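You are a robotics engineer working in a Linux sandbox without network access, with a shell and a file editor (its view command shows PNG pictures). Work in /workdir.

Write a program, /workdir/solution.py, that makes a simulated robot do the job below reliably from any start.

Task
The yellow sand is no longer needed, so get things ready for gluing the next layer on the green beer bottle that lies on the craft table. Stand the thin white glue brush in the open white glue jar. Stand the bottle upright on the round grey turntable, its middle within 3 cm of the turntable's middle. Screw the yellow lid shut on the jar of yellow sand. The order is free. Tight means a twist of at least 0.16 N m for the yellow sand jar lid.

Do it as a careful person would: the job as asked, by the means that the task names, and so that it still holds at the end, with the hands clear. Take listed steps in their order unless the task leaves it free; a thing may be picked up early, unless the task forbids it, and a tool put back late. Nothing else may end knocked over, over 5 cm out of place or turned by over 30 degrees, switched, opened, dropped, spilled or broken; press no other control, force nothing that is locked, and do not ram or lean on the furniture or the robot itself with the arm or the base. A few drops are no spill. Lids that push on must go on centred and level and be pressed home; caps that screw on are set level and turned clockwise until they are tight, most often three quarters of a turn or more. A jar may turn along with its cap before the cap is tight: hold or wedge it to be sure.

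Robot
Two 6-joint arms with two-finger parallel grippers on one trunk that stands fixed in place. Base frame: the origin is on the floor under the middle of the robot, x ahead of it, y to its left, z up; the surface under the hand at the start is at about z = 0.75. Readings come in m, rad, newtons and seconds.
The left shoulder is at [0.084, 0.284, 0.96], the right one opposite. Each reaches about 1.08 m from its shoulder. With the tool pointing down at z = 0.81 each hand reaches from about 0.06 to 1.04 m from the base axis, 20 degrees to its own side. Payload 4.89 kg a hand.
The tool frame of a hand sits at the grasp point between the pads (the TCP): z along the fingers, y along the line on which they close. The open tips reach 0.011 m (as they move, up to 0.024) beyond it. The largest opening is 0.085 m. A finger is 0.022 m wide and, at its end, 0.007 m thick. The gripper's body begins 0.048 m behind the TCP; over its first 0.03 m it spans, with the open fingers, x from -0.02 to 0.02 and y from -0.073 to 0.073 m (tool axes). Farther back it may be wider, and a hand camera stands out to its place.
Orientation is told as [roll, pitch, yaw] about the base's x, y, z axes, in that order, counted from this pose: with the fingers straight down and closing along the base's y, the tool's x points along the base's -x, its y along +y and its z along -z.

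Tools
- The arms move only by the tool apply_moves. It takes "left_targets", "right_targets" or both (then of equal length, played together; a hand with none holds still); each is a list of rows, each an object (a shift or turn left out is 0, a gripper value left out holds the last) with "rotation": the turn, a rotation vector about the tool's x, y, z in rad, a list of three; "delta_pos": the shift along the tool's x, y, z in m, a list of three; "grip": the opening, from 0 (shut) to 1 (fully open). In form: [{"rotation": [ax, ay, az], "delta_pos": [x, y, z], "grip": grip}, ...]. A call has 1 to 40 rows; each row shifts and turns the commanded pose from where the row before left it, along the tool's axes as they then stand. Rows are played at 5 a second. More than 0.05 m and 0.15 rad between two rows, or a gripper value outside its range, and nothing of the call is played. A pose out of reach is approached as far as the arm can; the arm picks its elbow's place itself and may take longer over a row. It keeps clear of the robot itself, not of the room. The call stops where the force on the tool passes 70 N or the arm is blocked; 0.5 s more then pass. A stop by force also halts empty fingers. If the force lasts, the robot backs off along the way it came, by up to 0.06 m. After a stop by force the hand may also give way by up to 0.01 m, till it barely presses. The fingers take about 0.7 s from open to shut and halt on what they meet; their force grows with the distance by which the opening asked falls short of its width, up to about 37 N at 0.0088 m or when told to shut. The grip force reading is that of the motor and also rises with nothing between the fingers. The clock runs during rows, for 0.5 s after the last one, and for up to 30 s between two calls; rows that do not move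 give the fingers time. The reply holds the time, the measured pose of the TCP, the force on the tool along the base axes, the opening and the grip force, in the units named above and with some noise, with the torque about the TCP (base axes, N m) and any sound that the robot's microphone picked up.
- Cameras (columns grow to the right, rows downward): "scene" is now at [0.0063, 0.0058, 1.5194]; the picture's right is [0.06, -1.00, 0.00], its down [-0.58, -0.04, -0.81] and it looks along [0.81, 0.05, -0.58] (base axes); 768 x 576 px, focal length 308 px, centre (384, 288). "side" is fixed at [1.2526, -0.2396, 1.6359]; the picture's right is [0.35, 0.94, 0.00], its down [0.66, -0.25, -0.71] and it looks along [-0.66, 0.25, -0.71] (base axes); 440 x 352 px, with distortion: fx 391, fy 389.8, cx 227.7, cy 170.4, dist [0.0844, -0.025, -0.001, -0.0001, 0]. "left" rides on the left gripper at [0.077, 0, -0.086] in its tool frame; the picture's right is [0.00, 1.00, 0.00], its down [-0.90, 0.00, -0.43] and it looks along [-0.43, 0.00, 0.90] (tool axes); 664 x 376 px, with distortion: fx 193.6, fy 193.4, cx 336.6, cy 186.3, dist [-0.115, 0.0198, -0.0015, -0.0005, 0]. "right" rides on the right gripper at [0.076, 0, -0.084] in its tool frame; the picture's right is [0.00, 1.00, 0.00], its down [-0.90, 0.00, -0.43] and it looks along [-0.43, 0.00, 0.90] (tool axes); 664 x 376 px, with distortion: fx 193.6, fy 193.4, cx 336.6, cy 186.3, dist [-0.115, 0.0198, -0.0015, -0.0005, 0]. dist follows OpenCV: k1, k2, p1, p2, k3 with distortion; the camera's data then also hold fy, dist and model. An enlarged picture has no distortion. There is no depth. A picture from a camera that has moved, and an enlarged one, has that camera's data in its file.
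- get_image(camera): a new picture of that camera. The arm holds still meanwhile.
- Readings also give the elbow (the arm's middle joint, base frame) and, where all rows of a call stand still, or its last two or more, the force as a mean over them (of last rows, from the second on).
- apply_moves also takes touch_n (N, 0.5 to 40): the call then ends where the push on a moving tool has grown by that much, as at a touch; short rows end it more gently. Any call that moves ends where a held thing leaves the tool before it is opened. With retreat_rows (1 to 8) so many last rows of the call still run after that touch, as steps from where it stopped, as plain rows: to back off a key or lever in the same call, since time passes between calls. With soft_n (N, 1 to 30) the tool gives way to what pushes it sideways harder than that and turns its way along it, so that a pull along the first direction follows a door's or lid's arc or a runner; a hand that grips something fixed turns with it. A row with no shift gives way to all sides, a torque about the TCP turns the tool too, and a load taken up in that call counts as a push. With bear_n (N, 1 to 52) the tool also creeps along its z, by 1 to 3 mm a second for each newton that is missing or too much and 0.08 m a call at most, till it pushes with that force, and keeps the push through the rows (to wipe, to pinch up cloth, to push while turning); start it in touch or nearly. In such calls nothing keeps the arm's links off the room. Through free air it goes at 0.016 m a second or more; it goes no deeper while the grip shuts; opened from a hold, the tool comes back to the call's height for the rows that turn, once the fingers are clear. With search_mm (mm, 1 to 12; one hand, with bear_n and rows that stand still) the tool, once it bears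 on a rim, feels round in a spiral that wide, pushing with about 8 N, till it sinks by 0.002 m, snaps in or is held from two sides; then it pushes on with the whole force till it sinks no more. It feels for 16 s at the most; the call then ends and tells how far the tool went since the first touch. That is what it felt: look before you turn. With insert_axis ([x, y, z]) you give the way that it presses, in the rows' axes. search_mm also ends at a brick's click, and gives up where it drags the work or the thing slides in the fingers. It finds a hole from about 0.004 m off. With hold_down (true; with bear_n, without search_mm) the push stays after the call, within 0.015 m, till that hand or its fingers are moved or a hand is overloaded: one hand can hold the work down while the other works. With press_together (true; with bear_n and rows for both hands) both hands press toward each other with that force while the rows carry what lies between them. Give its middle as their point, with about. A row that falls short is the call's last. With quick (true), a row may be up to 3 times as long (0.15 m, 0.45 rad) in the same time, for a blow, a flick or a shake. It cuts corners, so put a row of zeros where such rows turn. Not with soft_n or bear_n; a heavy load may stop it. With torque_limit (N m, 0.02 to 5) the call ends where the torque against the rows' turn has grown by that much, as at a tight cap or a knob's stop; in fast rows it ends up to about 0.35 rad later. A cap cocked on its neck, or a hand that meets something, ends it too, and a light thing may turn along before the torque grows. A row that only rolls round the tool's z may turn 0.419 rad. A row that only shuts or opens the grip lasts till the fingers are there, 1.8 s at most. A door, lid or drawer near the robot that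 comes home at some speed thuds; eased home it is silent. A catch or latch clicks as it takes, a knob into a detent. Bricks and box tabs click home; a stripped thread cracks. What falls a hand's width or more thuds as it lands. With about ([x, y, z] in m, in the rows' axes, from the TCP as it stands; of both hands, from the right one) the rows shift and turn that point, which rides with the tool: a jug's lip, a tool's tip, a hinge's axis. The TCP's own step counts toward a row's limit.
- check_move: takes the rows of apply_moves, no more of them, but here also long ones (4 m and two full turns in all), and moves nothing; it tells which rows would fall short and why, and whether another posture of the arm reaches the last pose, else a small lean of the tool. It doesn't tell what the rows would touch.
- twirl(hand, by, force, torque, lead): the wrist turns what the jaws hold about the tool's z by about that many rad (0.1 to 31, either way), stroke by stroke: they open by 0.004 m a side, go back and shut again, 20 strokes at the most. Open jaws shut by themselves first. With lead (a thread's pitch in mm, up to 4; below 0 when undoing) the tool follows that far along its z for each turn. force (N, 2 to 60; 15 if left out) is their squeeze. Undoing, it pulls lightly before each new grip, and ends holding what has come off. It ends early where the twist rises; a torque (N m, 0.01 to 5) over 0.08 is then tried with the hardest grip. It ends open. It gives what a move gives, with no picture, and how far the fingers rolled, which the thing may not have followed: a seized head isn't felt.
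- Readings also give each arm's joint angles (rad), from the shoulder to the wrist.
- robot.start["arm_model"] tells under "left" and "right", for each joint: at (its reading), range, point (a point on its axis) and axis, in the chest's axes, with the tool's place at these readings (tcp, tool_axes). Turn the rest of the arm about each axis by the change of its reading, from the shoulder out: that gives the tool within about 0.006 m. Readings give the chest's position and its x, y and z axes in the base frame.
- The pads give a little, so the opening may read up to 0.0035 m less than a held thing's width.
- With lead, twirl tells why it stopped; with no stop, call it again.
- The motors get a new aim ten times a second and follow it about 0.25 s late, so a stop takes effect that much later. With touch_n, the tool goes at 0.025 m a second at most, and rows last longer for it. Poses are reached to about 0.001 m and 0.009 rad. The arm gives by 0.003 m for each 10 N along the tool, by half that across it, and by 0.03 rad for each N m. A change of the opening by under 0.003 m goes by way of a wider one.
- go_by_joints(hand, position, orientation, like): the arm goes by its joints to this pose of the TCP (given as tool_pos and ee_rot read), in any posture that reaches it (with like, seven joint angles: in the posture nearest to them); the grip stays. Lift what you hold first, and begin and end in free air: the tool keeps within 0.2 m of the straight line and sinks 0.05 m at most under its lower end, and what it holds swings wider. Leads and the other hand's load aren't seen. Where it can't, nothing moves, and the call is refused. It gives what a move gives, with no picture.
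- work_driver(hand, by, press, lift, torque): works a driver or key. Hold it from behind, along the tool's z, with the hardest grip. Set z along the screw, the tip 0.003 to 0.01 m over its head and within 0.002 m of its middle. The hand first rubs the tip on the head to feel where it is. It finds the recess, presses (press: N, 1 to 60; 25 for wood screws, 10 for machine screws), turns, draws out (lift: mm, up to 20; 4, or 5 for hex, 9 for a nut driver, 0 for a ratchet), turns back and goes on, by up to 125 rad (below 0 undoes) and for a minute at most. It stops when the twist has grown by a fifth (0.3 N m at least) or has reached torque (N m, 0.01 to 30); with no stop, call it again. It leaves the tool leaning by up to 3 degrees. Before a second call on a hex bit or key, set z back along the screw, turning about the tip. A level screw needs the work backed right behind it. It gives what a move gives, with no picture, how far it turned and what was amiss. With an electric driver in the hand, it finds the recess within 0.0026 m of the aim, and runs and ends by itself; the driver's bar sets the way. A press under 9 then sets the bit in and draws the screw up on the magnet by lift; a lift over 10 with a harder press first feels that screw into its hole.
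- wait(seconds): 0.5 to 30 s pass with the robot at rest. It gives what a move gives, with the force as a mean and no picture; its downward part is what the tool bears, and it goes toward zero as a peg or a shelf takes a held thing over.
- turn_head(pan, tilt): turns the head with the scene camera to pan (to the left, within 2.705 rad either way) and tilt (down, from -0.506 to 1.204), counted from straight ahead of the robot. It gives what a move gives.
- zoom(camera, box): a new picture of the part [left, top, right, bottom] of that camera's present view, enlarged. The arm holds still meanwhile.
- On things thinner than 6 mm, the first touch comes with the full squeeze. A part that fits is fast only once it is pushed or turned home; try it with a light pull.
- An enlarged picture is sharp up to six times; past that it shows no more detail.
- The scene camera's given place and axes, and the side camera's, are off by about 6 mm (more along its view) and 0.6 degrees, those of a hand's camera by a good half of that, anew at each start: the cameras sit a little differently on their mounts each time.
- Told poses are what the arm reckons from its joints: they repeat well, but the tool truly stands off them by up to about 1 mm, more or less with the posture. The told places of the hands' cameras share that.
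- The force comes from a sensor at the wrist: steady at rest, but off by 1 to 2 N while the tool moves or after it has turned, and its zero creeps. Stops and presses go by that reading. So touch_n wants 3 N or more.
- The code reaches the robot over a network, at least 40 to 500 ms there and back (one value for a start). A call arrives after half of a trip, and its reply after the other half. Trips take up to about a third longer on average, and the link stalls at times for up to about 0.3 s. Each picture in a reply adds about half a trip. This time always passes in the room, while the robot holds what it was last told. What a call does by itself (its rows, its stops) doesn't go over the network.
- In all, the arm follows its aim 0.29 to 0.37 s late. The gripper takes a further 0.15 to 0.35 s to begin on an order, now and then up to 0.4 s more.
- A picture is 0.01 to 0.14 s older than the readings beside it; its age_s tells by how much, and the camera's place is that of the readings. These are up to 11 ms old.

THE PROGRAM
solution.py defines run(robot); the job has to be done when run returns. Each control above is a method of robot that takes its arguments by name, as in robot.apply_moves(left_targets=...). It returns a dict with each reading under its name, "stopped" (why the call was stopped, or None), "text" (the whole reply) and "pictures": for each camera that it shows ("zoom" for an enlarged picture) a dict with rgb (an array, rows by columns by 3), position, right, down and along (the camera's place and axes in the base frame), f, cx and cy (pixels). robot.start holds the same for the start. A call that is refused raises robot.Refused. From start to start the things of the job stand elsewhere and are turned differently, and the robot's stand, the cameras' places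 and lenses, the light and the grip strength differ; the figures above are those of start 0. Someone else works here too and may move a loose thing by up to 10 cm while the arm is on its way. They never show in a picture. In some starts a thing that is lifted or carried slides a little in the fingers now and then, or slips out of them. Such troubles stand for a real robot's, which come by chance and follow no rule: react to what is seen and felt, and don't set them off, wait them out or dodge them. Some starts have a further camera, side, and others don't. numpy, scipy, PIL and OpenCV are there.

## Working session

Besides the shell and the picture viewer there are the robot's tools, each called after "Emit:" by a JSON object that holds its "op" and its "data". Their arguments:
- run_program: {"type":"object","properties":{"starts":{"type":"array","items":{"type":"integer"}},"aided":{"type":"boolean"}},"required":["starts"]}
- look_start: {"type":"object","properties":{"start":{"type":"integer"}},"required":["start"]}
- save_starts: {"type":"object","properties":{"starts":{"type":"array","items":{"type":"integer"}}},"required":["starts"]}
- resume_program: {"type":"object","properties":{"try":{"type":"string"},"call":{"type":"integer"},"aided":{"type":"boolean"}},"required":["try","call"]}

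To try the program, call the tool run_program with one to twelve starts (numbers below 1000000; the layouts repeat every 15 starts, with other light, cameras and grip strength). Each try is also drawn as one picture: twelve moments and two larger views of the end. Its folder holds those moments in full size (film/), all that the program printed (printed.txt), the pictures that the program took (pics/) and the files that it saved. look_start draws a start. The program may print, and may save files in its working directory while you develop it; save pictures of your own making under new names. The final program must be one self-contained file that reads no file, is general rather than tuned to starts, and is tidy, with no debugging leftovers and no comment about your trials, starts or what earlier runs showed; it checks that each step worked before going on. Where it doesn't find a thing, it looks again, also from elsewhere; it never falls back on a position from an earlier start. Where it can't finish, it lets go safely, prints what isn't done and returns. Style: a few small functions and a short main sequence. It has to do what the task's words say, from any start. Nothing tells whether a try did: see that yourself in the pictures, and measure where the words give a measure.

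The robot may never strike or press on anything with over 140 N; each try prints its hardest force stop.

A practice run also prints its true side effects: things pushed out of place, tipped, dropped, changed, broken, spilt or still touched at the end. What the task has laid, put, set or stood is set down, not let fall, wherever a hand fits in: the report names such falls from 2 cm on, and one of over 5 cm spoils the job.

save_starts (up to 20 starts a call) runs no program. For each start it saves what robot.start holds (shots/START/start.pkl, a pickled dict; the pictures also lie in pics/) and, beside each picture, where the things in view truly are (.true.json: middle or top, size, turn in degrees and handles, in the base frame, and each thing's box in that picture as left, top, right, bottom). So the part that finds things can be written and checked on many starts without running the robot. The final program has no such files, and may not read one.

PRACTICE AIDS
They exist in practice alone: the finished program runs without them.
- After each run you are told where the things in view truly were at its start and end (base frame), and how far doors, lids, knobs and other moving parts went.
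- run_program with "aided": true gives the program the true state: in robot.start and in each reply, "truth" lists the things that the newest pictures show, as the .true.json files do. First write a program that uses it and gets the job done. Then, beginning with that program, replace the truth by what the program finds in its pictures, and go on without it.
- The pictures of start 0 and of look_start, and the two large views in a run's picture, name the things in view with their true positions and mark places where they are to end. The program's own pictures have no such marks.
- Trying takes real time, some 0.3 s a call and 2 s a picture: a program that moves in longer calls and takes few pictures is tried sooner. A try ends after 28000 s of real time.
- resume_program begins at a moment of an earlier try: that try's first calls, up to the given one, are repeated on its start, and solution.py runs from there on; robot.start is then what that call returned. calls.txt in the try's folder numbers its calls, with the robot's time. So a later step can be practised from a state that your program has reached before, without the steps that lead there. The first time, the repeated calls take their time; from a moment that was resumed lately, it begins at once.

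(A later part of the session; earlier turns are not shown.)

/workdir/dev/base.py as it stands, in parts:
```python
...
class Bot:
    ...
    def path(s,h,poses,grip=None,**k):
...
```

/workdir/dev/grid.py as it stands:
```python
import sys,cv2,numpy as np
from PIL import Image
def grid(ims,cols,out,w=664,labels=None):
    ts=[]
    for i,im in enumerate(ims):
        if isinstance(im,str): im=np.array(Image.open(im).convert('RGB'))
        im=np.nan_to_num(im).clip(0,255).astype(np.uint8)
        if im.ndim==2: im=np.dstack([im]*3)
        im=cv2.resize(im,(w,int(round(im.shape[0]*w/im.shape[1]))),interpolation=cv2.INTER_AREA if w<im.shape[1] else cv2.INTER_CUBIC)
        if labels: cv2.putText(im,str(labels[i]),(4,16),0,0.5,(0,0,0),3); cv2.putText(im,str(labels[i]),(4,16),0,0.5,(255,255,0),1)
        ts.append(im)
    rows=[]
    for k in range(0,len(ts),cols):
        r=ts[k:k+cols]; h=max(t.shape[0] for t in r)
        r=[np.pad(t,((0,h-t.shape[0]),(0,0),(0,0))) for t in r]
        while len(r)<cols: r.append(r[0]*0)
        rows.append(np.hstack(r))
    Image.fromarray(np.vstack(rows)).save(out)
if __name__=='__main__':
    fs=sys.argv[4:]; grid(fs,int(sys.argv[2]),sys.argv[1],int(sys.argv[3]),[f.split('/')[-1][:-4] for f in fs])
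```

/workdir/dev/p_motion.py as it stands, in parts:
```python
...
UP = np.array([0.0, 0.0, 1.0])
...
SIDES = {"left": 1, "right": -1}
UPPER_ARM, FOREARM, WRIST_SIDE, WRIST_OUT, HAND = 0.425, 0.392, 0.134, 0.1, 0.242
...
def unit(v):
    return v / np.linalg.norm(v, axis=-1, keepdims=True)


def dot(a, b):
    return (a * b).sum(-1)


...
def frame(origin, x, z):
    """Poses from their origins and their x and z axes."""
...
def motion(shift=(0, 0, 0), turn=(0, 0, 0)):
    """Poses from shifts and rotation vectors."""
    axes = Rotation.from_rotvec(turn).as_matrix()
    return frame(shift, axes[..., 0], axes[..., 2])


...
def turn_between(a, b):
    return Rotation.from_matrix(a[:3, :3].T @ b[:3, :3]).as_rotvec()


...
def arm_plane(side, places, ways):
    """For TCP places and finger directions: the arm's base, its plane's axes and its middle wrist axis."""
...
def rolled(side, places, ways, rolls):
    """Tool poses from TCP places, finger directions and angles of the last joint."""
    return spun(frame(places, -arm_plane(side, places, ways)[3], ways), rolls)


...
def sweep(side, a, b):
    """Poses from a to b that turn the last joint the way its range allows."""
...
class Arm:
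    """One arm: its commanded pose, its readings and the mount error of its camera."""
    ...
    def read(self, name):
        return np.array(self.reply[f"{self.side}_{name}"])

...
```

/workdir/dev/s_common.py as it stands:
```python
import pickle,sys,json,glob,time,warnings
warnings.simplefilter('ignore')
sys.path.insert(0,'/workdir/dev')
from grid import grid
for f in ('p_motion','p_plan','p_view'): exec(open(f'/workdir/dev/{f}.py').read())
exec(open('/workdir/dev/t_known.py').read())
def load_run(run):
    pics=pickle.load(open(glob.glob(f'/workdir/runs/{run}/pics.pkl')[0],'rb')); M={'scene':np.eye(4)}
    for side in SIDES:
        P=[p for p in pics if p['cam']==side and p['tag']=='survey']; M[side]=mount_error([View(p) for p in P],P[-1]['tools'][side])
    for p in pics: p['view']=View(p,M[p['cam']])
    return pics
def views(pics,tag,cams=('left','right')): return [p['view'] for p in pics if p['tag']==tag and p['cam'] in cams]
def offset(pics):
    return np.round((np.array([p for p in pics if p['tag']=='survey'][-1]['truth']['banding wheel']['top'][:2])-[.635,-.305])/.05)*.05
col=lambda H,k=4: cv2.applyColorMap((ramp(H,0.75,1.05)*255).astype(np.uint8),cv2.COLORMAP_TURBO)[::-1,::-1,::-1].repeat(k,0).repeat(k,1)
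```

Emit:
{"op": "run_program", "data": {"starts": [30,31,33,34,35,36,40,42], "aided": true}}

```text
start 30: the program ran to its end; ended at 419 s after 214 calls; force stops 0; side effects: none; picture: runs/018_start30/film.png
truly, at the start (base frame, m): glue brush middle [0.693, 0.431, 0.754], turned -110.0 degrees; glue jar middle [0.578, 0.403, 0.797], turned 90.0 degrees; beer bottle middle [0.614, 0.24, 0.787], turned -148.0 degrees; banding wheel top [0.635, -0.305, 0.812], turned 90.0 degrees; yellow sand jar middle [0.873, 0.105, 0.789], turned -78.0 degrees; small spray bottle trigger middle [0.59, -0.18, 0.93], turned to -0.0 degrees (shut 0.0, open 20.0); paint bottle cap middle [0.539, 0.506, 0.862], turned 110.0 degrees; paint bottle cap middle [0.55, 0.487, 0.85], turned 60.0 degrees; pink paint tube cap middle [0.565, 0.472, 0.845], turned 37.0 degrees; purple paint tube cap middle [0.515, 0.486, 0.845], turned -67.0 degrees; white paint tube cap middle [0.575, 0.508, 0.846], turned 108.0 degrees; small spray bottle middle [0.56, -0.185, 0.862], turned -170.0 degrees; red sand jar lid middle [0.558, -0.09, 0.826], turned 87.0 degrees; pink paint tube middle [0.562, 0.476, 0.8], turned 37.0 degrees; purple paint tube middle [0.521, 0.489, 0.801], turned -67.0 degrees; blue sand jar lid middle [0.55, 0.005, 0.826], turned 78.0 degrees
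truly, at the end (base frame, m): glue brush middle [0.578, 0.402, 0.846], turned -71.0 degrees; glue jar middle [0.578, 0.403, 0.797], turned 90.0 degrees; beer bottle middle [0.636, -0.303, 0.951], turned 149.0 degrees; banding wheel top [0.635, -0.305, 0.812], turned 90.0 degrees; yellow sand jar middle [0.874, 0.105, 0.789], turned -90.0 degrees; paint bottle cap middle [0.539, 0.506, 0.862], turned 110.0 degrees; spares drawer middle [0.591, -0.529, 0.867], slid to 0.0 (shut 0.0, open 0.095); mini drawer chest middle [0.585, -0.58, 0.835], turned 90.0 degrees; purple paint tube cap middle [0.515, 0.486, 0.845], turned -67.0 degrees; paint bottle cap middle [0.55, 0.487, 0.85], turned 60.0 degrees; white paint tube cap middle [0.575, 0.508, 0.846], turned 108.0 degrees; pink paint tube cap middle [0.565, 0.472, 0.845], turned 37.0 degrees; paint bottle middle [0.539, 0.506, 0.81], turned 110.0 degrees; purple paint tube middle [0.521, 0.489, 0.801], turned -67.0 degrees; white paint tube middle [0.57, 0.507, 0.801], turned 108.0 degrees
truly, parts that move: small spray bottle trigger turns from 0 (shut) to 20 (open) degrees: -0 at the start, -0 to -0 on the way, -0 at the end; banding wheel plate turns from 0 (shut) to 360 (open) degrees: -0 at the start, -0.5 to -0 on the way, -0.3 at the end; spares drawer slides from 0 (shut) to 95 (open) mm: 0 at the start, 0 to 0 on the way, 0 at the end; tubes drawer slides from 0 (shut) to 95 (open) mm: 0 at the start, 0 to 0 on the way, 0 at the end; corks drawer slides from 0 (shut) to 95 (open) mm: 0 at the start, 0 to 0 on the way, 0 at the end; sticks drawer slides from 0 (shut) to 95 (open) mm: 0 at the start, 0 to 0 on the way, 0 at the end; dial turns from 0 (shut) to 355 (open) degrees: 0 at the start, 0 to 0 on the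 way, 0 at the end
  [191] SLIDE yellow sand jar by [ 0.4 -0.8 -2.2] at [0.619 0.1   1.098] tilt 1
  [191] SLIDE yellow sand jar lid by [ 3.1 -1.   0.2] at [0.62  0.1   1.135] tilt 1
twist [0.27, -0.231]

start 31: the program crashed; ended at 363 s after 163 calls; force stops 0; side effects: none; picture: runs/018_start31/film.png
truly, at the start (base frame, m): glue brush middle [0.643, 0.381, 0.754], turned -110.0 degrees; glue jar middle [0.528, 0.353, 0.797], turned 90.0 degrees; beer bottle middle [0.564, 0.19, 0.787], turned -148.0 degrees; banding wheel top [0.585, -0.355, 0.812], turned 90.0 degrees; yellow sand jar middle [0.913, -0.067, 0.789], turned 44.0 degrees; small spray bottle trigger middle [0.54, -0.23, 0.93], turned to -0.0 degrees (shut 0.0, open 20.0); pink paint tube cap middle [0.515, 0.422, 0.845], turned 37.0 degrees; paint bottle cap middle [0.489, 0.456, 0.862], turned 110.0 degrees; paint bottle cap middle [0.5, 0.437, 0.85], turned 60.0 degrees; white paint tube cap middle [0.525, 0.458, 0.846], turned 108.0 degrees; purple paint tube cap middle [0.465, 0.436, 0.845], turned -67.0 degrees; pink paint tube middle [0.512, 0.426, 0.8], turned 37.0 degrees; white paint tube middle [0.52, 0.457, 0.801], turned 108.0 degrees; purple paint tube middle [0.471, 0.439, 0.801], turned -67.0 degrees; paint bottle middle [0.5, 0.437, 0.804], turned 60.0 degrees; paint bottle middle [0.489, 0.456, 0.81], turned 110.0 degrees
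truly, at the end (base frame, m): glue brush middle [0.527, 0.353, 0.845], turned -161.0 degrees; glue jar middle [0.528, 0.353, 0.797], turned 90.0 degrees; beer bottle middle [0.585, -0.355, 0.951], turned 136.0 degrees; banding wheel top [0.585, -0.355, 0.812], turned 90.0 degrees; yellow sand jar middle [0.912, -0.069, 0.789], turned 30.0 degrees; small spray bottle trigger middle [0.54, -0.23, 0.93], turned to -0.0 degrees (shut 0.0, open 20.0); banding wheel plate middle [0.585, -0.355, 0.805], turned to 0.1 degrees (shut 0.0, open 360.0); small spray bottle middle [0.51, -0.235, 0.862], turned -170.0 degrees; glue stick middle [0.495, -0.485, 0.798], turned 90.0 degrees; banding wheel middle [0.585, -0.355, 0.773], turned 90.0 degrees; spares drawer middle [0.541, -0.579, 0.867], slid to 0.0 (shut 0.0, open 0.095); red sand jar lid middle [0.508, -0.14, 0.826], turned 87.0 degrees; sticks drawer middle [0.541, -0.579, 0.785], slid to 0.0 (shut 0.0, open 0.095); dial middle [0.72, -0.485, 0.798], turned to 0.0 degrees (shut 0.0, open 355.0); mini drawer chest middle [0.535, -0.63, 0.835], turned 90.0 degrees; red sand jar middle [0.508, -0.14, 0.789], turned 87.0 degrees
truly, parts that move: small spray bottle trigger turns from 0 (shut) to 20 (open) degrees: -0 at the start, -0 to -0 on the way, -0 at the end; banding wheel plate turns from 0 (shut) to 360 (open) degrees: -0 at the start, -0 to 0.1 on the way, 0.1 at the end; tubes drawer slides from 0 (shut) to 95 (open) mm: 0 at the start, 0 to 0 on the way, 0 at the end; spares drawer slides from 0 (shut) to 95 (open) mm: 0 at the start, 0 to 0 on the way, 0 at the end; corks drawer slides from 0 (shut) to 95 (open) mm: 0 at the start, 0 to 0 on the way, 0 at the end; sticks drawer slides from 0 (shut) to 95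 (open) mm: 0 at the start, 0 to 0 on the way, 0 at the end; dial turns from 0 (shut) to 355 (open) degrees: 0 at the start, 0 to 0 on the way, 0 at the end; kitchen scale tare button slides from 0 (shut) to 2 (open) mm: -0 at the start, -0 to -0 on the way, -0 at the end
  [187] SLIDE yellow sand jar lid by [ 4.  -0.1 -0.6] at [ 0.618 -0.099  1.134] tilt 1
twist [0.28, -0.253]
[360] TROUBLE the right hand was stopped (right hand out of reach, approached as far as the arm can)
Traceback (most recent call last):
  File "solution.py", line 709, in run
    try: step(w); break
         ~~~~^^^
  File "solution.py", line 518, in stand_bottle
    let_go(world)
    ~~~~~~^^^^^^^
  File "solution.py", line 501, in let_go
    arm.go(way_out(arm.aim)[-1])
    ~~~~~~^^^^^^^^^^^^^^^^^^^^^^
  File "solution.py", line 255, in go
    self.run(straight(self.aim, pose, step), **options)
    ~~~~~~~~^^^^^^^^^^^^^^^^^^^^^^^^^^^^^^^^^^^^^^^^^^^
  File "solution.py", line 252, in run
    raise Trouble(f"the {self.side} hand was stopped ({stop})")
<run_path>.Trouble: the right hand was stopped (right hand out of reach, approached as far as the arm can)

During handling of the above exception, another exception occurred:

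Traceback (most recent call last):
  File "solution.py", line 714, in run
    if a.aim[2,3]<1: a.grip(0.065); a.go(way_out(a.aim)[-1])
                                    ~~~~^^^^^^^^^^^^^^^^^^^^
  File "solution.py", line 255, in go
    self.run(straight(self.aim, pose, step), **options)
    ~~~~~~~~^^^^^^^^^^^^^^^^^^^^^^^^^^^^^^^^^^^^^^^^^^^
  File "solution.py", line 252, in run
    raise Trouble(f"the {self.side} hand was stopped ({stop})")
<run_path>.Trouble: the right hand was stopped (right hand out of reach, approached as far as the arm can)

start 33: the program ran to its end; ended at 420 s after 214 calls; force stops 0; side effects: none; picture: runs/018_start33/film.png
truly, at the start (base frame, m): glue brush middle [0.693, 0.431, 0.754], turned -110.0 degrees; glue jar middle [0.578, 0.403, 0.797], turned 90.0 degrees; beer bottle middle [0.614, 0.24, 0.787], turned -148.0 degrees; banding wheel top [0.635, -0.305, 0.812], turned 90.0 degrees; yellow sand jar middle [0.652, 0.041, 0.789], turned -127.0 degrees; small spray bottle trigger middle [0.59, -0.18, 0.93], turned to -0.0 degrees (shut 0.0, open 20.0); paint bottle cap middle [0.539, 0.506, 0.862], turned 110.0 degrees; paint bottle cap middle [0.55, 0.487, 0.85], turned 60.0 degrees; pink paint tube cap middle [0.565, 0.472, 0.845], turned 37.0 degrees; purple paint tube cap middle [0.515, 0.486, 0.845], turned -67.0 degrees; white paint tube cap middle [0.575, 0.508, 0.846], turned 108.0 degrees; red sand jar lid middle [0.558, -0.09, 0.826], turned 87.0 degrees; blue sand jar lid middle [0.55, 0.005, 0.826], turned 78.0 degrees; small spray bottle middle [0.56, -0.185, 0.862], turned -170.0 degrees; pink paint tube middle [0.562, 0.476, 0.8], turned 37.0 degrees; purple paint tube middle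 [0.521, 0.489, 0.801], turned -67.0 degrees
truly, at the end (base frame, m): glue brush middle [0.578, 0.401, 0.845], turned -169.0 degrees; glue jar middle [0.578, 0.403, 0.797], turned 90.0 degrees; beer bottle middle [0.634, -0.304, 0.951], turned 149.0 degrees; banding wheel top [0.635, -0.305, 0.812], turned 89.0 degrees; yellow sand jar middle [0.653, 0.043, 0.789], turned -135.0 degrees; paint bottle cap middle [0.539, 0.506, 0.862], turned 110.0 degrees; spares drawer middle [0.591, -0.529, 0.867], slid to 0.0 (shut 0.0, open 0.095); purple paint tube cap middle [0.515, 0.486, 0.845], turned -67.0 degrees; mini drawer chest middle [0.585, -0.58, 0.835], turned 90.0 degrees; paint bottle cap middle [0.55, 0.487, 0.85], turned 60.0 degrees; white paint tube cap middle [0.575, 0.508, 0.846], turned 108.0 degrees; pink paint tube cap middle [0.565, 0.472, 0.845], turned 37.0 degrees; paint bottle middle [0.539, 0.506, 0.81], turned 110.0 degrees; purple paint tube middle [0.521, 0.489, 0.801], turned -67.0 degrees
truly, parts that move: small spray bottle trigger turns from 0 (shut) to 20 (open) degrees: -0 at the start, -0 to -0 on the way, -0 at the end; spares drawer slides from 0 (shut) to 95 (open) mm: 0 at the start, 0 to 0 on the way, 0 at the end; tubes drawer slides from 0 (shut) to 95 (open) mm: 0 at the start, 0 to 0 on the way, 0 at the end; corks drawer slides from 0 (shut) to 95 (open) mm: 0 at the start, 0 to 0 on the way, 0 at the end; sticks drawer slides from 0 (shut) to 95 (open) mm: 0 at the start, 0 to 0 on the way, 0 at the end; dial turns from 0 (shut) to 355 (open) degrees: 0 at the start, 0 to 0 on the way, 0 at the end; banding wheel plate turns from 0 (shut) to 360 (open) degrees: -0 at the start, -0.6 to -0 on the way, -0.6 at the end
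  [191] SLIDE yellow sand jar by [ 0.5  0.6 -2.3] at [0.619 0.1   1.099] tilt 1
  [191] SLIDE yellow sand jar lid by [ 3.3  0.7 -0.9] at [0.62  0.1   1.136] tilt 1
twist [0.34, -0.245]

start 34: the program ran to its end; ended at 320 s after 155 calls; force stops 0; side effects: bottle is still touched; picture: runs/018_start34/film.png
truly, at the start (base frame, m): glue brush middle [0.643, 0.381, 0.754], turned -110.0 degrees; glue jar middle [0.528, 0.353, 0.797], turned 90.0 degrees; beer bottle middle [0.564, 0.19, 0.787], turned -148.0 degrees; banding wheel top [0.585, -0.355, 0.812], turned 90.0 degrees; yellow sand jar middle [0.774, 0.086, 0.789], turned 179.0 degrees; small spray bottle trigger middle [0.54, -0.23, 0.93], turned to -0.0 degrees (shut 0.0, open 20.0); pink paint tube cap middle [0.515, 0.422, 0.845], turned 37.0 degrees; blue sand jar lid middle [0.5, -0.045, 0.826], turned 78.0 degrees; paint bottle cap middle [0.5, 0.437, 0.85], turned 60.0 degrees; red sand jar lid middle [0.508, -0.14, 0.826], turned 87.0 degrees; paint bottle cap middle [0.489, 0.456, 0.862], turned 110.0 degrees; white paint tube cap middle [0.525, 0.458, 0.846], turned 108.0 degrees; purple paint tube cap middle [0.465, 0.436, 0.845], turned -67.0 degrees; small spray bottle middle [0.51, -0.235, 0.862], turned -170.0 degrees; pink paint tube middle [0.512, 0.426, 0.8], turned 37.0 degrees; blue sand jar middle [0.5, -0.045, 0.789], turned 78.0 degrees
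truly, at the end (base frame, m): glue brush middle [0.529, 0.352, 0.845], turned -176.0 degrees; glue jar middle [0.528, 0.353, 0.797], turned 90.0 degrees; beer bottle middle [0.585, -0.355, 0.953], turned 136.0 degrees; banding wheel top [0.585, -0.355, 0.812], turned 90.0 degrees; yellow sand jar middle [0.773, 0.084, 0.789], turned 165.0 degrees; small spray bottle trigger middle [0.54, -0.23, 0.93], turned to -0.0 degrees (shut 0.0, open 20.0); banding wheel plate middle [0.585, -0.355, 0.805], turned to -0.5 degrees (shut 0.0, open 360.0); small spray bottle middle [0.51, -0.235, 0.862], turned -170.0 degrees; banding wheel middle [0.585, -0.355, 0.773], turned 90.0 degrees; glue stick middle [0.495, -0.485, 0.798], turned 90.0 degrees; dial middle [0.72, -0.485, 0.798], turned to 0.0 degrees (shut 0.0, open 355.0); red sand jar lid middle [0.508, -0.14, 0.826], turned 87.0 degrees; kitchen timer middle [0.72, -0.485, 0.767], turned 90.0 degrees; red sand jar middle [0.508, -0.14, 0.789], turned 87.0 degrees; funnel middle [0.627, -0.126, 0.791], turned -70.0 degrees; mini drawer chest middle [0.535, -0.63, 0.835], turned 90.0 degrees
truly, parts that move: small spray bottle trigger turns from 0 (shut) to 20 (open) degrees: -0 at the start, -0 to -0 on the way, -0 at the end; sticks drawer slides from 0 (shut) to 95 (open) mm: 0 at the start, 0 to 0 on the way, 0 at the end; spares drawer slides from 0 (shut) to 95 (open) mm: 0 at the start, 0 to 0 on the way, 0 at the end; tubes drawer slides from 0 (shut) to 95 (open) mm: 0 at the start, 0 to 0 on the way, 0 at the end; corks drawer slides from 0 (shut) to 95 (open) mm: 0 at the start, 0 to 0 on the way, 0 at the end; dial turns from 0 (shut) to 355 (open) degrees: 0 at the start, 0 to 0 on the way, 0 at the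 end; banding wheel plate turns from 0 (shut) to 360 (open) degrees: -0 at the start, -0.5 to 0.1 on the way, -0.5 at the end; kitchen scale tare button slides from 0 (shut) to 2 (open) mm: -0 at the start, -0 to -0 on the way, -0 at the end
  [86] SLIDE yellow sand jar lid by [0.1 1.  3.8] at [0.793 0.04  0.908] tilt 15
  [174] SLIDE yellow sand jar lid by [ 3.1  0.7 -0.3] at [0.619 0.101 1.135] tilt 1
  [182] SLIDE yellow sand jar by [ 1.3  0.  -2. ] at [0.618 0.1   1.098] tilt 1
twist [0.28, -0.178]
  [316] SLIDE beer bottle by [9.7 0.3 2.6] at [ 0.585 -0.353  0.989] tilt 4
[320] TROUBLE the bottle does not come to stand on the turntable

start 35: the program ran to its end; ended at 166 s after 125 calls; force stops 0; side effects: sand yellow/cap is still touched; picture: runs/018_start35/film.png
truly, at the start (base frame, m): glue brush middle [0.693, 0.431, 0.754], turned -110.0 degrees; glue jar middle [0.578, 0.403, 0.797], turned 90.0 degrees; beer bottle middle [0.614, 0.24, 0.787], turned -148.0 degrees; banding wheel top [0.635, -0.305, 0.812], turned 90.0 degrees; yellow sand jar middle [0.809, 0.132, 0.789], turned -162.0 degrees; paint bottle cap middle [0.539, 0.506, 0.862], turned 110.0 degrees; white paint tube cap middle [0.575, 0.508, 0.846], turned 108.0 degrees; paint bottle cap middle [0.55, 0.487, 0.85], turned 60.0 degrees; pink paint tube cap middle [0.565, 0.472, 0.845], turned 37.0 degrees; small spray bottle trigger middle [0.59, -0.18, 0.93], turned to -0.0 degrees (shut 0.0, open 20.0); purple paint tube cap middle [0.515, 0.486, 0.845], turned -67.0 degrees; white paint tube middle [0.57, 0.507, 0.801], turned 108.0 degrees; pink paint tube middle [0.562, 0.476, 0.8], turned 37.0 degrees; paint bottle middle [0.539, 0.506, 0.81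], turned 110.0 degrees; paint bottle middle [0.55, 0.487, 0.804], turned 60.0 degrees; purple paint tube middle [0.521, 0.489, 0.801], turned -67.0 degrees
truly, at the end (base frame, m): glue brush middle [0.693, 0.431, 0.754], turned -110.0 degrees; glue jar middle [0.578, 0.403, 0.797], turned 90.0 degrees; beer bottle middle [0.614, 0.24, 0.787], turned -148.0 degrees; banding wheel top [0.635, -0.305, 0.812], turned 90.0 degrees; yellow sand jar middle [0.809, 0.133, 0.793], turned -162.0 degrees; yellow sand jar lid middle [0.81, 0.131, 0.833], turned 94.0 degrees; rinsing glass middle [0.8, -0.005, 0.8], turned 90.0 degrees; plate middle [0.846, 0.343, 0.761], turned 90.0 degrees; mixing cup middle [0.815, -0.095, 0.78], turned 90.0 degrees; funnel middle [0.677, -0.076, 0.791], turned -70.0 degrees; blue sand jar lid middle [0.55, 0.005, 0.826], turned 78.0 degrees; blue sand jar middle [0.55, 0.005, 0.789], turned 78.0 degrees; sponge middle [0.945, -0.125, 0.766]; glue jar lid middle [0.578, 0.319, 0.757], turned 89.0 degrees; red sand jar lid middle [0.558, -0.09, 0.826], turned 87.0 degrees; red sand jar middle [0.558, -0.09, 0.789], turned 87.0 degrees
truly, parts that move: small spray bottle trigger turns from 0 (shut) to 20 (open) degrees: -0 at the start, -0 to -0 on the way, -0 at the end; tubes drawer slides from 0 (shut) to 95 (open) mm: 0 at the start, 0 to 0 on the way, 0 at the end; spares drawer slides from 0 (shut) to 95 (open) mm: 0 at the start, 0 to 0 on the way, 0 at the end; corks drawer slides from 0 (shut) to 95 (open) mm: 0 at the start, 0 to 0 on the way, 0 at the end; sticks drawer slides from 0 (shut) to 95 (open) mm: 0 at the start, 0 to 0 on the way, 0 at the end; dial turns from 0 (shut) to 355 (open) degrees: 0 at the start, 0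 to 0 on the way, 0 at the end; banding wheel plate turns from 0 (shut) to 360 (open) degrees: -0 at the start, -0 to -0 on the way, -0 at the end
  [85] SLIDE yellow sand jar lid by [-2.2  0.   4.1] at [0.779 0.185 0.865] tilt 3
  [94] SLIDE yellow sand jar lid by [-1.7  0.2  1.9] at [0.81  0.133 0.833] tilt 3
  [135] MOVED yellow sand jar [0.807 0.136 0.795] -> [0.807 0.137 0.79 ] yaw -163.0 tilt 3 tools [array([0.808, 0.135, 0.855]), array([ 0.42, -0.66,  1.2 ])]
[166] TROUBLE the lid does not go onto the jar

start 36: the program ran to its end; ended at 457 s after 216 calls; force stops 0; side effects: none; picture: runs/018_start36/film.png
truly, at the start (base frame, m): glue brush middle [0.693, 0.381, 0.754], turned -110.0 degrees; glue jar middle [0.578, 0.353, 0.797], turned 90.0 degrees; beer bottle middle [0.614, 0.19, 0.787], turned -148.0 degrees; banding wheel top [0.635, -0.355, 0.812], turned 90.0 degrees; yellow sand jar middle [0.774, 0.048, 0.789], turned -100.0 degrees; paint bottle cap middle [0.539, 0.456, 0.862], turned 110.0 degrees; paint bottle cap middle [0.55, 0.437, 0.85], turned 60.0 degrees; pink paint tube cap middle [0.565, 0.422, 0.845], turned 37.0 degrees; white paint tube cap middle [0.575, 0.458, 0.846], turned 108.0 degrees; purple paint tube cap middle [0.515, 0.436, 0.845], turned -67.0 degrees; white paint tube middle [0.57, 0.457, 0.801], turned 108.0 degrees; paint bottle middle [0.55, 0.437, 0.804], turned 60.0 degrees; paint bottle middle [0.539, 0.456, 0.81], turned 110.0 degrees; purple paint tube middle [0.521, 0.439, 0.801], turned -67.0 degrees; small spray bottle trigger middle [0.59, -0.23, 0.93], turned to -0.0 degrees (shut 0.0, open 20.0); flame tin middle [0.545, 0.449, 0.796], turned 90.0 degrees
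truly, at the end (base frame, m): glue brush middle [0.578, 0.353, 0.846], turned -69.0 degrees; glue jar middle [0.578, 0.353, 0.797], turned 90.0 degrees; beer bottle middle [0.635, -0.353, 0.951], turned 142.0 degrees; banding wheel top [0.635, -0.355, 0.812], turned 90.0 degrees; yellow sand jar middle [0.774, 0.049, 0.789], turned -118.0 degrees; spares drawer middle [0.591, -0.579, 0.867], slid to 0.0 (shut 0.0, open 0.095); mini drawer chest middle [0.585, -0.63, 0.835], turned 90.0 degrees; paint bottle cap middle [0.539, 0.456, 0.862], turned 110.0 degrees; purple paint tube cap middle [0.515, 0.436, 0.845], turned -67.0 degrees; paint bottle cap middle [0.55, 0.437, 0.85], turned 60.0 degrees; white paint tube cap middle [0.575, 0.458, 0.846], turned 108.0 degrees
truly, parts that move: small spray bottle trigger turns from 0 (shut) to 20 (open) degrees: -0 at the start, -0 to -0 on the way, -0 at the end; spares drawer slides from 0 (shut) to 95 (open) mm: 0 at the start, 0 to 0 on the way, 0 at the end; tubes drawer slides from 0 (shut) to 95 (open) mm: 0 at the start, 0 to 0 on the way, 0 at the end; corks drawer slides from 0 (shut) to 95 (open) mm: 0 at the start, 0 to 0 on the way, 0 at the end; dial turns from 0 (shut) to 355 (open) degrees: 0 at the start, 0 to 0 on the way, 0 at the end; sticks drawer slides from 0 (shut) to 95 (open) mm: 0 at the start, 0 to 0 on the way, 0 at the end; banding wheel plate turns from 0 (shut) to 360 (open) degrees: -0 at the start, -0.3 to 0.1 on the way, 0.1 at the end
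  [207] SLIDE yellow sand jar lid by [ 4.1 -0.   0.5] at [0.62  0.1   1.135] tilt 1
twist [0.26, -0.323]
  [315] SLIDE glue brush by [1.1 0.1 2.1] at [0.578 0.353 0.965] tilt 89
  [373] SLIDE beer bottle by [2.1 1.2 1.2] at [ 0.634 -0.354  0.995] tilt 1

start 40: the program crashed; ended at 333 s after 162 calls; force stops 0; side effects: none; picture: runs/018_start40/film.png
truly, at the start (base frame, m): glue brush middle [0.643, 0.381, 0.754], turned -110.0 degrees; glue jar middle [0.528, 0.353, 0.797], turned 90.0 degrees; beer bottle middle [0.564, 0.19, 0.787], turned -148.0 degrees; banding wheel top [0.585, -0.355, 0.812], turned 90.0 degrees; yellow sand jar middle [0.815, 0.1, 0.789], turned -138.0 degrees; small spray bottle trigger middle [0.54, -0.23, 0.93], turned to -0.0 degrees (shut 0.0, open 20.0); pink paint tube cap middle [0.515, 0.422, 0.845], turned 37.0 degrees; paint bottle cap middle [0.5, 0.437, 0.85], turned 60.0 degrees; paint bottle cap middle [0.489, 0.456, 0.862], turned 110.0 degrees; white paint tube cap middle [0.525, 0.458, 0.846], turned 108.0 degrees; purple paint tube cap middle [0.465, 0.436, 0.845], turned -67.0 degrees; red sand jar lid middle [0.508, -0.14, 0.826], turned 87.0 degrees; small spray bottle middle [0.51, -0.235, 0.862], turned -170.0 degrees; pink paint tube middle [0.512, 0.426, 0.8], turned 37.0 degrees; white paint tube middle [0.52, 0.457, 0.801], turned 108.0 degrees; purple paint tube middle [0.471, 0.439, 0.801], turned -67.0 degrees
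truly, at the end (base frame, m): glue brush middle [0.528, 0.351, 0.845], turned 180.0 degrees; glue jar middle [0.528, 0.353, 0.797], turned 90.0 degrees; beer bottle middle [0.608, -0.349, 0.951], turned 134.0 degrees; banding wheel top [0.585, -0.355, 0.812], turned 90.0 degrees; yellow sand jar middle [0.814, 0.101, 0.789], turned -157.0 degrees; small spray bottle trigger middle [0.54, -0.23, 0.93], turned to -0.0 degrees (shut 0.0, open 20.0); banding wheel plate middle [0.585, -0.355, 0.805], turned to 0.1 degrees (shut 0.0, open 360.0); small spray bottle middle [0.51, -0.235, 0.862], turned -170.0 degrees; glue stick middle [0.495, -0.485, 0.798], turned 90.0 degrees; banding wheel middle [0.585, -0.355, 0.773], turned 90.0 degrees; spares drawer middle [0.541, -0.579, 0.867], slid to 0.0 (shut 0.0, open 0.095); red sand jar lid middle [0.508, -0.14, 0.826], turned 87.0 degrees; sticks drawer middle [0.541, -0.579, 0.785], slid to 0.0 (shut 0.0, open 0.095); dial middle [0.72, -0.485, 0.798], turned to 0.0 degrees (shut 0.0, open 355.0); mini drawer chest middle [0.535, -0.63, 0.835], turned 90.0 degrees; red sand jar middle [0.508, -0.14, 0.789], turned 87.0 degrees
truly, parts that move: small spray bottle trigger turns from 0 (shut) to 20 (open) degrees: -0 at the start, -0 to -0 on the way, -0 at the end; banding wheel plate turns from 0 (shut) to 360 (open) degrees: -0 at the start, -0 to 0.1 on the way, 0.1 at the end; spares drawer slides from 0 (shut) to 95 (open) mm: 0 at the start, 0 to 0 on the way, 0 at the end; sticks drawer slides from 0 (shut) to 95 (open) mm: 0 at the start, 0 to 0 on the way, 0 at the end; tubes drawer slides from 0 (shut) to 95 (open) mm: 0 at the start, 0 to 0 on the way, 0 at the end; corks drawer slides from 0 (shut) to 95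 (open) mm: 0 at the start, 0 to 0 on the way, 0 at the end; dial turns from 0 (shut) to 355 (open) degrees: 0 at the start, 0 to 0 on the way, 0 at the end; kitchen scale tare button slides from 0 (shut) to 2 (open) mm: -0 at the start, -0 to -0 on the way, -0 at the end
  [173] SLIDE yellow sand jar lid by [2.8 0.4 0.1] at [0.619 0.1   1.136] tilt 1
twist [0.28, -0.335]
  [318] SLIDE beer bottle by [2.3 0.  0.4] at [ 0.48  -0.201  1.188] tilt 32
  [322] SLIDE beer bottle by [2.2 0.2 0.5] at [ 0.586 -0.354  0.995] tilt 6
  [328] LEFT HAND beer bottle [ 0.584 -0.356  0.954] -> [ 0.608 -0.349  0.951] yaw 134.0 tilt 0 tools [array([0.421, 0.662, 1.199]), array([ 0.584, -0.355,  0.961])]
[330] TROUBLE the right hand was stopped (right hand out of reach, approached as far as the arm can)
Traceback (most recent call last):
  File "solution.py", line 709, in run
    try: step(w); break
         ~~~~^^^
  File "solution.py", line 518, in stand_bottle
    let_go(world)
    ~~~~~~^^^^^^^
  File "solution.py", line 501, in let_go
    arm.go(way_out(arm.aim)[-1])
    ~~~~~~^^^^^^^^^^^^^^^^^^^^^^
  File "solution.py", line 255, in go
    self.run(straight(self.aim, pose, step), **options)
    ~~~~~~~~^^^^^^^^^^^^^^^^^^^^^^^^^^^^^^^^^^^^^^^^^^^
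  File "solution.py", line 252, in run
    raise Trouble(f"the {self.side} hand was stopped ({stop})")
<run_path>.Trouble: the right hand was stopped (right hand out of reach, approached as far as the arm can)

During handling of the above exception, another exception occurred:

Traceback (most recent call last):
  File "solution.py", line 714, in run
    if a.aim[2,3]<1: a.grip(0.065); a.go(way_out(a.aim)[-1])
                                    ~~~~^^^^^^^^^^^^^^^^^^^^
  File "solution.py", line 255, in go
    self.run(straight(self.aim, pose, step), **options)
    ~~~~~~~~^^^^^^^^^^^^^^^^^^^^^^^^^^^^^^^^^^^^^^^^^^^
  File "solution.py", line 252, in run
    raise Trouble(f"the {self.side} hand was stopped ({stop})")
<run_path>.Trouble: the right hand was stopped (right hand out of reach, approached as far as the arm can)

start 42: the program crashed; ended at 339 s after 141 calls; force stops 0; side effects: none; picture: runs/018_start42/film.png
truly, at the start (base frame, m): glue brush middle [0.674, 0.378, 0.754], turned 180.0 degrees; glue jar middle [0.528, 0.303, 0.797], turned 90.0 degrees; beer bottle middle [0.564, 0.14, 0.787], turned -148.0 degrees; banding wheel top [0.585, -0.405, 0.812], turned 90.0 degrees; yellow sand jar middle [0.735, -0.018, 0.789], turned 70.0 degrees; small spray bottle trigger middle [0.54, -0.28, 0.93], turned to -0.0 degrees (shut 0.0, open 20.0); red sand jar lid middle [0.508, -0.19, 0.826], turned 87.0 degrees; pink paint tube cap middle [0.515, 0.372, 0.845], turned 37.0 degrees; white paint tube cap middle [0.525, 0.408, 0.846], turned 108.0 degrees; paint bottle cap middle [0.489, 0.406, 0.862], turned 110.0 degrees; paint bottle cap middle [0.5, 0.387, 0.85], turned 60.0 degrees; small spray bottle middle [0.51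, -0.285, 0.862], turned -170.0 degrees; blue sand jar lid middle [0.5, -0.095, 0.826], turned 78.0 degrees; purple paint tube cap middle [0.465, 0.386, 0.845], turned -67.0 degrees; red sand jar middle [0.508, -0.19, 0.789], turned 87.0 degrees; pink paint tube middle [0.512, 0.376, 0.8], turned 37.0 degrees
truly, at the end (base frame, m): glue brush middle [0.529, 0.303, 0.846], turned -150.0 degrees; glue jar middle [0.528, 0.303, 0.797], turned 90.0 degrees; beer bottle middle [0.564, 0.14, 0.787], turned -148.0 degrees; banding wheel top [0.585, -0.405, 0.812], turned 90.0 degrees; yellow sand jar middle [0.736, -0.019, 0.789], turned 54.0 degrees; purple paint tube cap middle [0.465, 0.386, 0.845], turned -67.0 degrees; paint bottle cap middle [0.5, 0.387, 0.85], turned 60.0 degrees; pink paint tube cap middle [0.515, 0.372, 0.845], turned 37.0 degrees; paint bottle cap middle [0.489, 0.406, 0.862], turned 110.0 degrees; purple paint tube middle [0.471, 0.389, 0.801], turned -67.0 degrees; glue jar lid middle [0.528, 0.219, 0.757], turned 89.0 degrees; pink paint tube middle [0.512, 0.376, 0.8], turned 37.0 degrees; paint bottle middle [0.5, 0.387, 0.804], turned 60.0 degrees; paint bottle middle [0.489, 0.406, 0.81], turned 110.0 degrees; white paint tube cap middle [0.525, 0.408, 0.846], turned 108.0 degrees; flame tin middle [0.495, 0.399, 0.796], turned 90.0 degrees
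truly, parts that move: small spray bottle trigger turns from 0 (shut) to 20 (open) degrees: -0 at the start, -0 to -0 on the way, -0 at the end; banding wheel plate turns from 0 (shut) to 360 (open) degrees: -0 at the start, -0 to -0 on the way, -0 at the end; spares drawer slides from 0 (shut) to 95 (open) mm: 0 at the start, 0 to 0 on the way, 0 at the end; tubes drawer slides from 0 (shut) to 95 (open) mm: 0 at the start, 0 to 0 on the way, 0 at the end; sticks drawer slides from 0 (shut) to 95 (open) mm: 0 at the start, 0 to 0 on the way, 0 at the end; corks drawer slides from 0 (shut) to 95 (open) mm: 0 at the start, 0 to 0 on the way, 0 at the end; dial turns from 0 (shut) to 355 (open) degrees: 0 at the start, 0 to 0 on the way, 0 at the end; kitchen scale tare button slides from 0 (shut) to 2 (open) mm: -0 at the start, -0 to -0 on the way, -0 at the end
  [222] SLIDE yellow sand jar lid by [2.8 1.  0.7] at [0.62  0.101 1.135] tilt 2
twist [0.28, -0.282]
[334] TROUBLE no clear way for the left hand
Traceback (most recent call last):
  File "solution.py", line 709, in run
    try: step(w); break
         ~~~~^^^
  File "solution.py", line 511, in stand_bottle
    take(world, "bottle", on(world, "turntable", 0.062))
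    ~~~~^^^^^^^^^^^^^^^^^^^^^^^^^^^^^^^^^^^^^^^^^^^^^^^^
  File "solution.py", line 453, in take
    arm, grasp, hold_now = approach(world, name, goal)
                           ~~~~~~~~^^^^^^^^^^^^^^^^^^^
  File "solution.py", line 443, in approach
    arm = world.use(side)
  File "solution.py", line 690, in use
    def use(s,side): s.other(s.arms[side]).park(s.room()); return s.arms[side]
                     ~~~~~~~~~~~~~~~~~~~~~~~~~~^^^^^^^^^^
  File "solution.py", line 286, in park
    self.travel(room, rest)
    ~~~~~~~~~~~^^^^^^^^^^^^
  File "solution.py", line 275, in travel
    raise Trouble(f"no clear way for the {self.side} hand")
<run_path>.Trouble: no clear way for the left hand

During handling of the above exception, another exception occurred:

Traceback (most recent call last):
  File "solution.py", line 714, in run
    if a.aim[2,3]<1: a.grip(0.065); a.go(way_out(a.aim)[-1])
                                    ~~~~^^^^^^^^^^^^^^^^^^^^
  File "solution.py", line 255, in go
    self.run(straight(self.aim, pose, step), **options)
    ~~~~~~~~^^^^^^^^^^^^^^^^^^^^^^^^^^^^^^^^^^^^^^^^^^^
  File "solution.py", line 252, in run
    raise Trouble(f"the {self.side} hand was stopped ({stop})")
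<run_path>.Trouble: the left hand was stopped (left hand out of reach, approached as far as the arm can)
```

```bash
cd /workdir; ls runs/018_start31; for s in 31 40 42; do tail -n 5 runs/018_start$s/calls.txt | cut -c1-330; echo; done; python - <<'E'
exec(open('dev/s_common.py').read())
import os
for s in (31,40,42):
    print(os.path.exists(f'runs/018_start{s}/pics.pkl'))
E
python dev/grid.py out/a.png 3 640 $(ls runs/018_start31/film/* | tail -2) $(ls runs/018_start40/film/* | tail -2) $(ls runs/018_start42/film/* | tail -2)
```

```text
calls.txt
film
film.png
pics
pics.pkl
printed.txt
solution.py
159 356.8 s apply_moves
160 357.9 s apply_moves
161 359.9 s apply_moves
162 361.5 s apply_moves
163 362.4 s apply_moves

158 327.0 s apply_moves
159 328.4 s apply_moves
160 330.3 s apply_moves
161 331.6 s apply_moves
162 332.5 s apply_moves

137 329.8 s apply_moves
138 331.5 s apply_moves
139 333.8 s apply_moves
140 336.2 s apply_moves
141 338.5 s apply_moves

True
True
True
```

View /workdir/out/a.png

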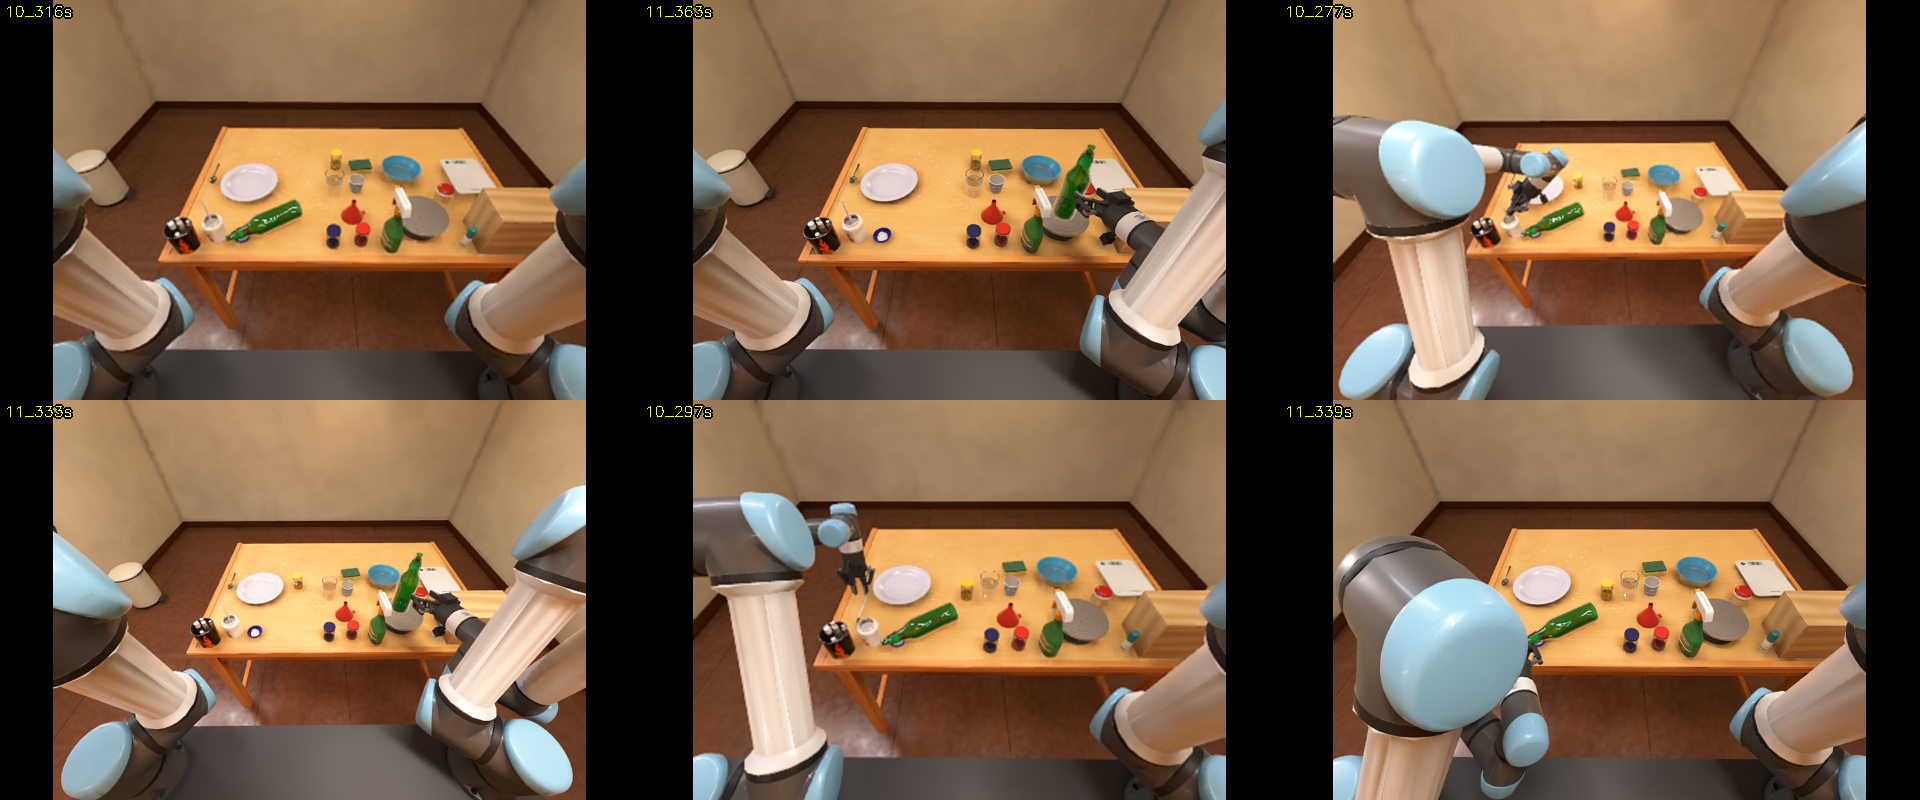

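```bash
cd /workdir; python - <<'E'
exec(open('dev/s_common.py').read())
st=pickle.load(open('shots/0/start.pkl','rb'))
for j in st['arm_model']['left']['joints'] if 'joints' in st['arm_model']['left'] else [st['arm_model']['left']]: print(j)
def info(side,P):
    base,out,across,axis=arm_plane(side,P[:3,3],P[:3,2]); wrist=P[:3,3]-HAND*P[:3,2]-WRIST_OUT*axis; end=wrist+WRIST_SIDE*SIDES[side]*across
    sp=np.linalg.norm(end-base); return f"span {sp:.3f} out {dot(end-base,out):.3f} dz {(end-base)[2]:.3f} elbow {np.degrees(np.pi-np.arccos((UPPER_ARM**2+FOREARM**2-sp**2)/(2*UPPER_ARM*FOREARM))):.0f} wrist {wrist} across {dot(P[:3,2],across):.2f}"
for s in (31,40,34,30,36):
    p=[p for p in pickle.load(open(f'runs/018_start{s}/pics.pkl','rb')) if p['tag']=='inspect turntable'][-1]
    P=motion(-0.05*UP)@p['tools']['right']; print(s,P[:3,3],P[:3,2])
    for b in (0,0.08): print('   ',info('right',P@motion(-b*UP)))
E
```

```text
{'at': [-0.17628, 0.03613, 0.0, 1.75929, 1.7949, 1.57062, -0.1768], 'range': [[-2.96706, 2.96706], [-1.65806, 1.95477], [0.0, 0.0], [0.03491, 2.86234], [-1.15192, 4.76475], [-2.96706, 2.96706], [-3.05433, 3.05433]], 'point': [[0.06, 0.42, 0.0], [0.0842, 0.2841, 0.0], [0.0842, 0.2841, 0.0], [0.0764, 0.4158, 0.4247], [0.4526, 0.4828, 0.3374], [0.4749, 0.3578, 0.3374], [0.5732, 0.3753, 0.2373]], 'axis': [[0.0, 0.0, -1.0], [-0.1753, 0.9845, 0.0], [0.0, 0.0, 0.0], [-0.1753, 0.9845, 0.0], [0.1753, -0.9845, 0.0], [0.9845, 0.1753, -0.0006], [0.0006, 0.0002, 1.0]], 'slides': [False, False, False, False, False, False, False], 'tcp': [0.5732, 0.3752, 0.0953], 'tool_axes': [[-1.0, 0.0005, 0.0006], [0.0005, 1.0, -0.0002], [-0.0006, -0.0002, -1.0]]}
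31 [ 0.584 -0.356  0.953] [ 0.935  0.192 -0.299]
    span 0.233 out 0.231 dz -0.028 elbow 147 wrist [ 0.325 -0.388  0.932] across 0.55
    span 0.136 out 0.136 dz -0.001 elbow 161 wrist [ 0.249 -0.392  0.959] across 0.71
40 [ 0.586 -0.354  0.952] [ 0.935  0.202 -0.292]
    span 0.236 out 0.234 dz -0.031 elbow 147 wrist [ 0.328 -0.389  0.929] across 0.55
    span 0.139 out 0.139 dz -0.005 elbow 161 wrist [ 0.251 -0.394  0.955] across 0.72
34 [ 0.585 -0.353  0.951] [ 0.933  0.204 -0.295]
    span 0.234 out 0.232 dz -0.031 elbow 147 wrist [ 0.326 -0.388  0.929] across 0.56
    span 0.137 out 0.137 dz -0.004 elbow 161 wrist [ 0.25  -0.394  0.956] across 0.72
30 [ 0.636 -0.303  0.952] [ 0.872  0.393 -0.292]
    span 0.303 out 0.302 dz -0.029 elbow 137 wrist [ 0.389 -0.387  0.931] across 0.65
    span 0.218 out 0.218 dz -0.002 elbow 149 wrist [ 0.315 -0.408  0.958] across 0.77
36 [ 0.634 -0.354  0.95 ] [ 0.91   0.294 -0.292]
    span 0.291 out 0.290 dz -0.032 elbow 138 wrist [ 0.379 -0.41   0.928] across 0.63
    span 0.204 out 0.204 dz -0.006 elbow 151 wrist [ 0.304 -0.424  0.954] across 0.75
```

```bash
cd /workdir; cat > dev/t_reach.py <<'E'
import pickle
def run(robot):
    a=Arm(robot,'right'); out=[]
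    P=rolled('right',np.array([0.8,-0.4,1.15]),unit(np.array([1,0,-0.5])),np.array(0.0))
    a.run(sweep('right',a.aim,P))
    rng=np.random.default_rng(0)
    for k in range(70):
        slope=rng.choice([0.15,0.3,0.45,0.7,1.0]); h=rng.uniform(-0.5,0.8); z=rng.choice([0.88,0.95,1.0,1.1,1.2]); y=rng.uniform(-0.5,-0.2)
        way=np.array([np.cos(slope)*np.cos(h),np.cos(slope)*np.sin(h),-np.sin(slope)]); up=unit(UP-way*way[2])
        Q=frame(np.array([0.68,y,z]),-up,way)
        poses=[Q]+[motion([-0.015*i,0,0])@Q for i in range(1,26)]; rows=[]; aim=a.aim
        for p in poses:
            rows.append({"rotation":turn_between(aim,p).tolist(),"delta_pos":(aim[:3,:3].T@(p[:3,3]-aim[:3,3])).tolist()}); aim=p
        try: r=robot.check_move(right_targets=rows); out.append((poses,r['text']))
        except robot.Refused as e: out.append((poses,str(e)))
    pickle.dump(out,open('reach.pkl','wb'))
E
cat dev/p_motion.py dev/t_reach.py > solution.py
```

```text
(no output)
```

Emit:
{"op": "run_program", "data": {"starts": [0], "aided": true}}

```text
start 0: the program ran to its end; ended at 12 s after 71 calls; force stops 0; side effects: none; picture: runs/019_start0/film.png
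truly, at the start (base frame, m): glue brush middle [0.693, 0.432, 0.754], turned -110.0 degrees; glue jar middle [0.578, 0.404, 0.797], turned 90.0 degrees; beer bottle middle [0.614, 0.24, 0.787], turned -148.0 degrees; banding wheel top [0.635, -0.305, 0.812], turned 90.0 degrees; yellow sand jar middle [0.873, 0.105, 0.789], turned -78.0 degrees; small spray bottle trigger middle [0.59, -0.179, 0.93], turned to -0.0 degrees (shut 0.0, open 20.0); pink paint tube cap middle [0.565, 0.473, 0.845], turned 37.0 degrees; paint bottle cap middle [0.55, 0.487, 0.85], turned 60.0 degrees; paint bottle cap middle [0.539, 0.507, 0.862], turned 110.0 degrees; purple paint tube cap middle [0.515, 0.486, 0.845], turned -67.0 degrees; white paint tube cap middle [0.575, 0.509, 0.846], turned 108.0 degrees; red sand jar lid middle [0.558, -0.09, 0.826], turned 87.0 degrees; pink paint tube middle [0.562, 0.476, 0.8], turned 37.0 degrees; small spray bottle middle [0.56, -0.185, 0.862], turned -170.0 degrees; purple paint tube middle [0.521, 0.489, 0.801], turned -67.0 degrees; paint bottle middle [0.55, 0.487, 0.804], turned 60.0 degrees
truly, at the end (base frame, m): glue brush middle [0.693, 0.432, 0.754], turned -110.0 degrees; glue jar middle [0.578, 0.404, 0.797], turned 90.0 degrees; beer bottle middle [0.614, 0.24, 0.787], turned -148.0 degrees; banding wheel top [0.635, -0.305, 0.812], turned 90.0 degrees; yellow sand jar middle [0.873, 0.105, 0.789], turned -78.0 degrees; pink paint tube cap middle [0.565, 0.473, 0.845], turned 37.0 degrees; paint bottle cap middle [0.55, 0.487, 0.85], turned 60.0 degrees; paint bottle cap middle [0.539, 0.507, 0.862], turned 110.0 degrees; purple paint tube cap middle [0.515, 0.486, 0.845], turned -67.0 degrees; white paint tube cap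 middle [0.575, 0.509, 0.846], turned 108.0 degrees; pink paint tube middle [0.562, 0.476, 0.8], turned 37.0 degrees; purple paint tube middle [0.521, 0.489, 0.801], turned -67.0 degrees; paint bottle middle [0.55, 0.487, 0.804], turned 60.0 degrees; white paint tube middle [0.57, 0.507, 0.801], turned 108.0 degrees; paint bottle middle [0.539, 0.507, 0.81], turned 110.0 degrees; flame tin middle [0.545, 0.499, 0.796], turned 90.0 degrees
truly, parts that move: small spray bottle trigger turns from 0 (shut) to 20 (open) degrees: -0 at the start, -0 to -0 on the way, -0 at the end
```

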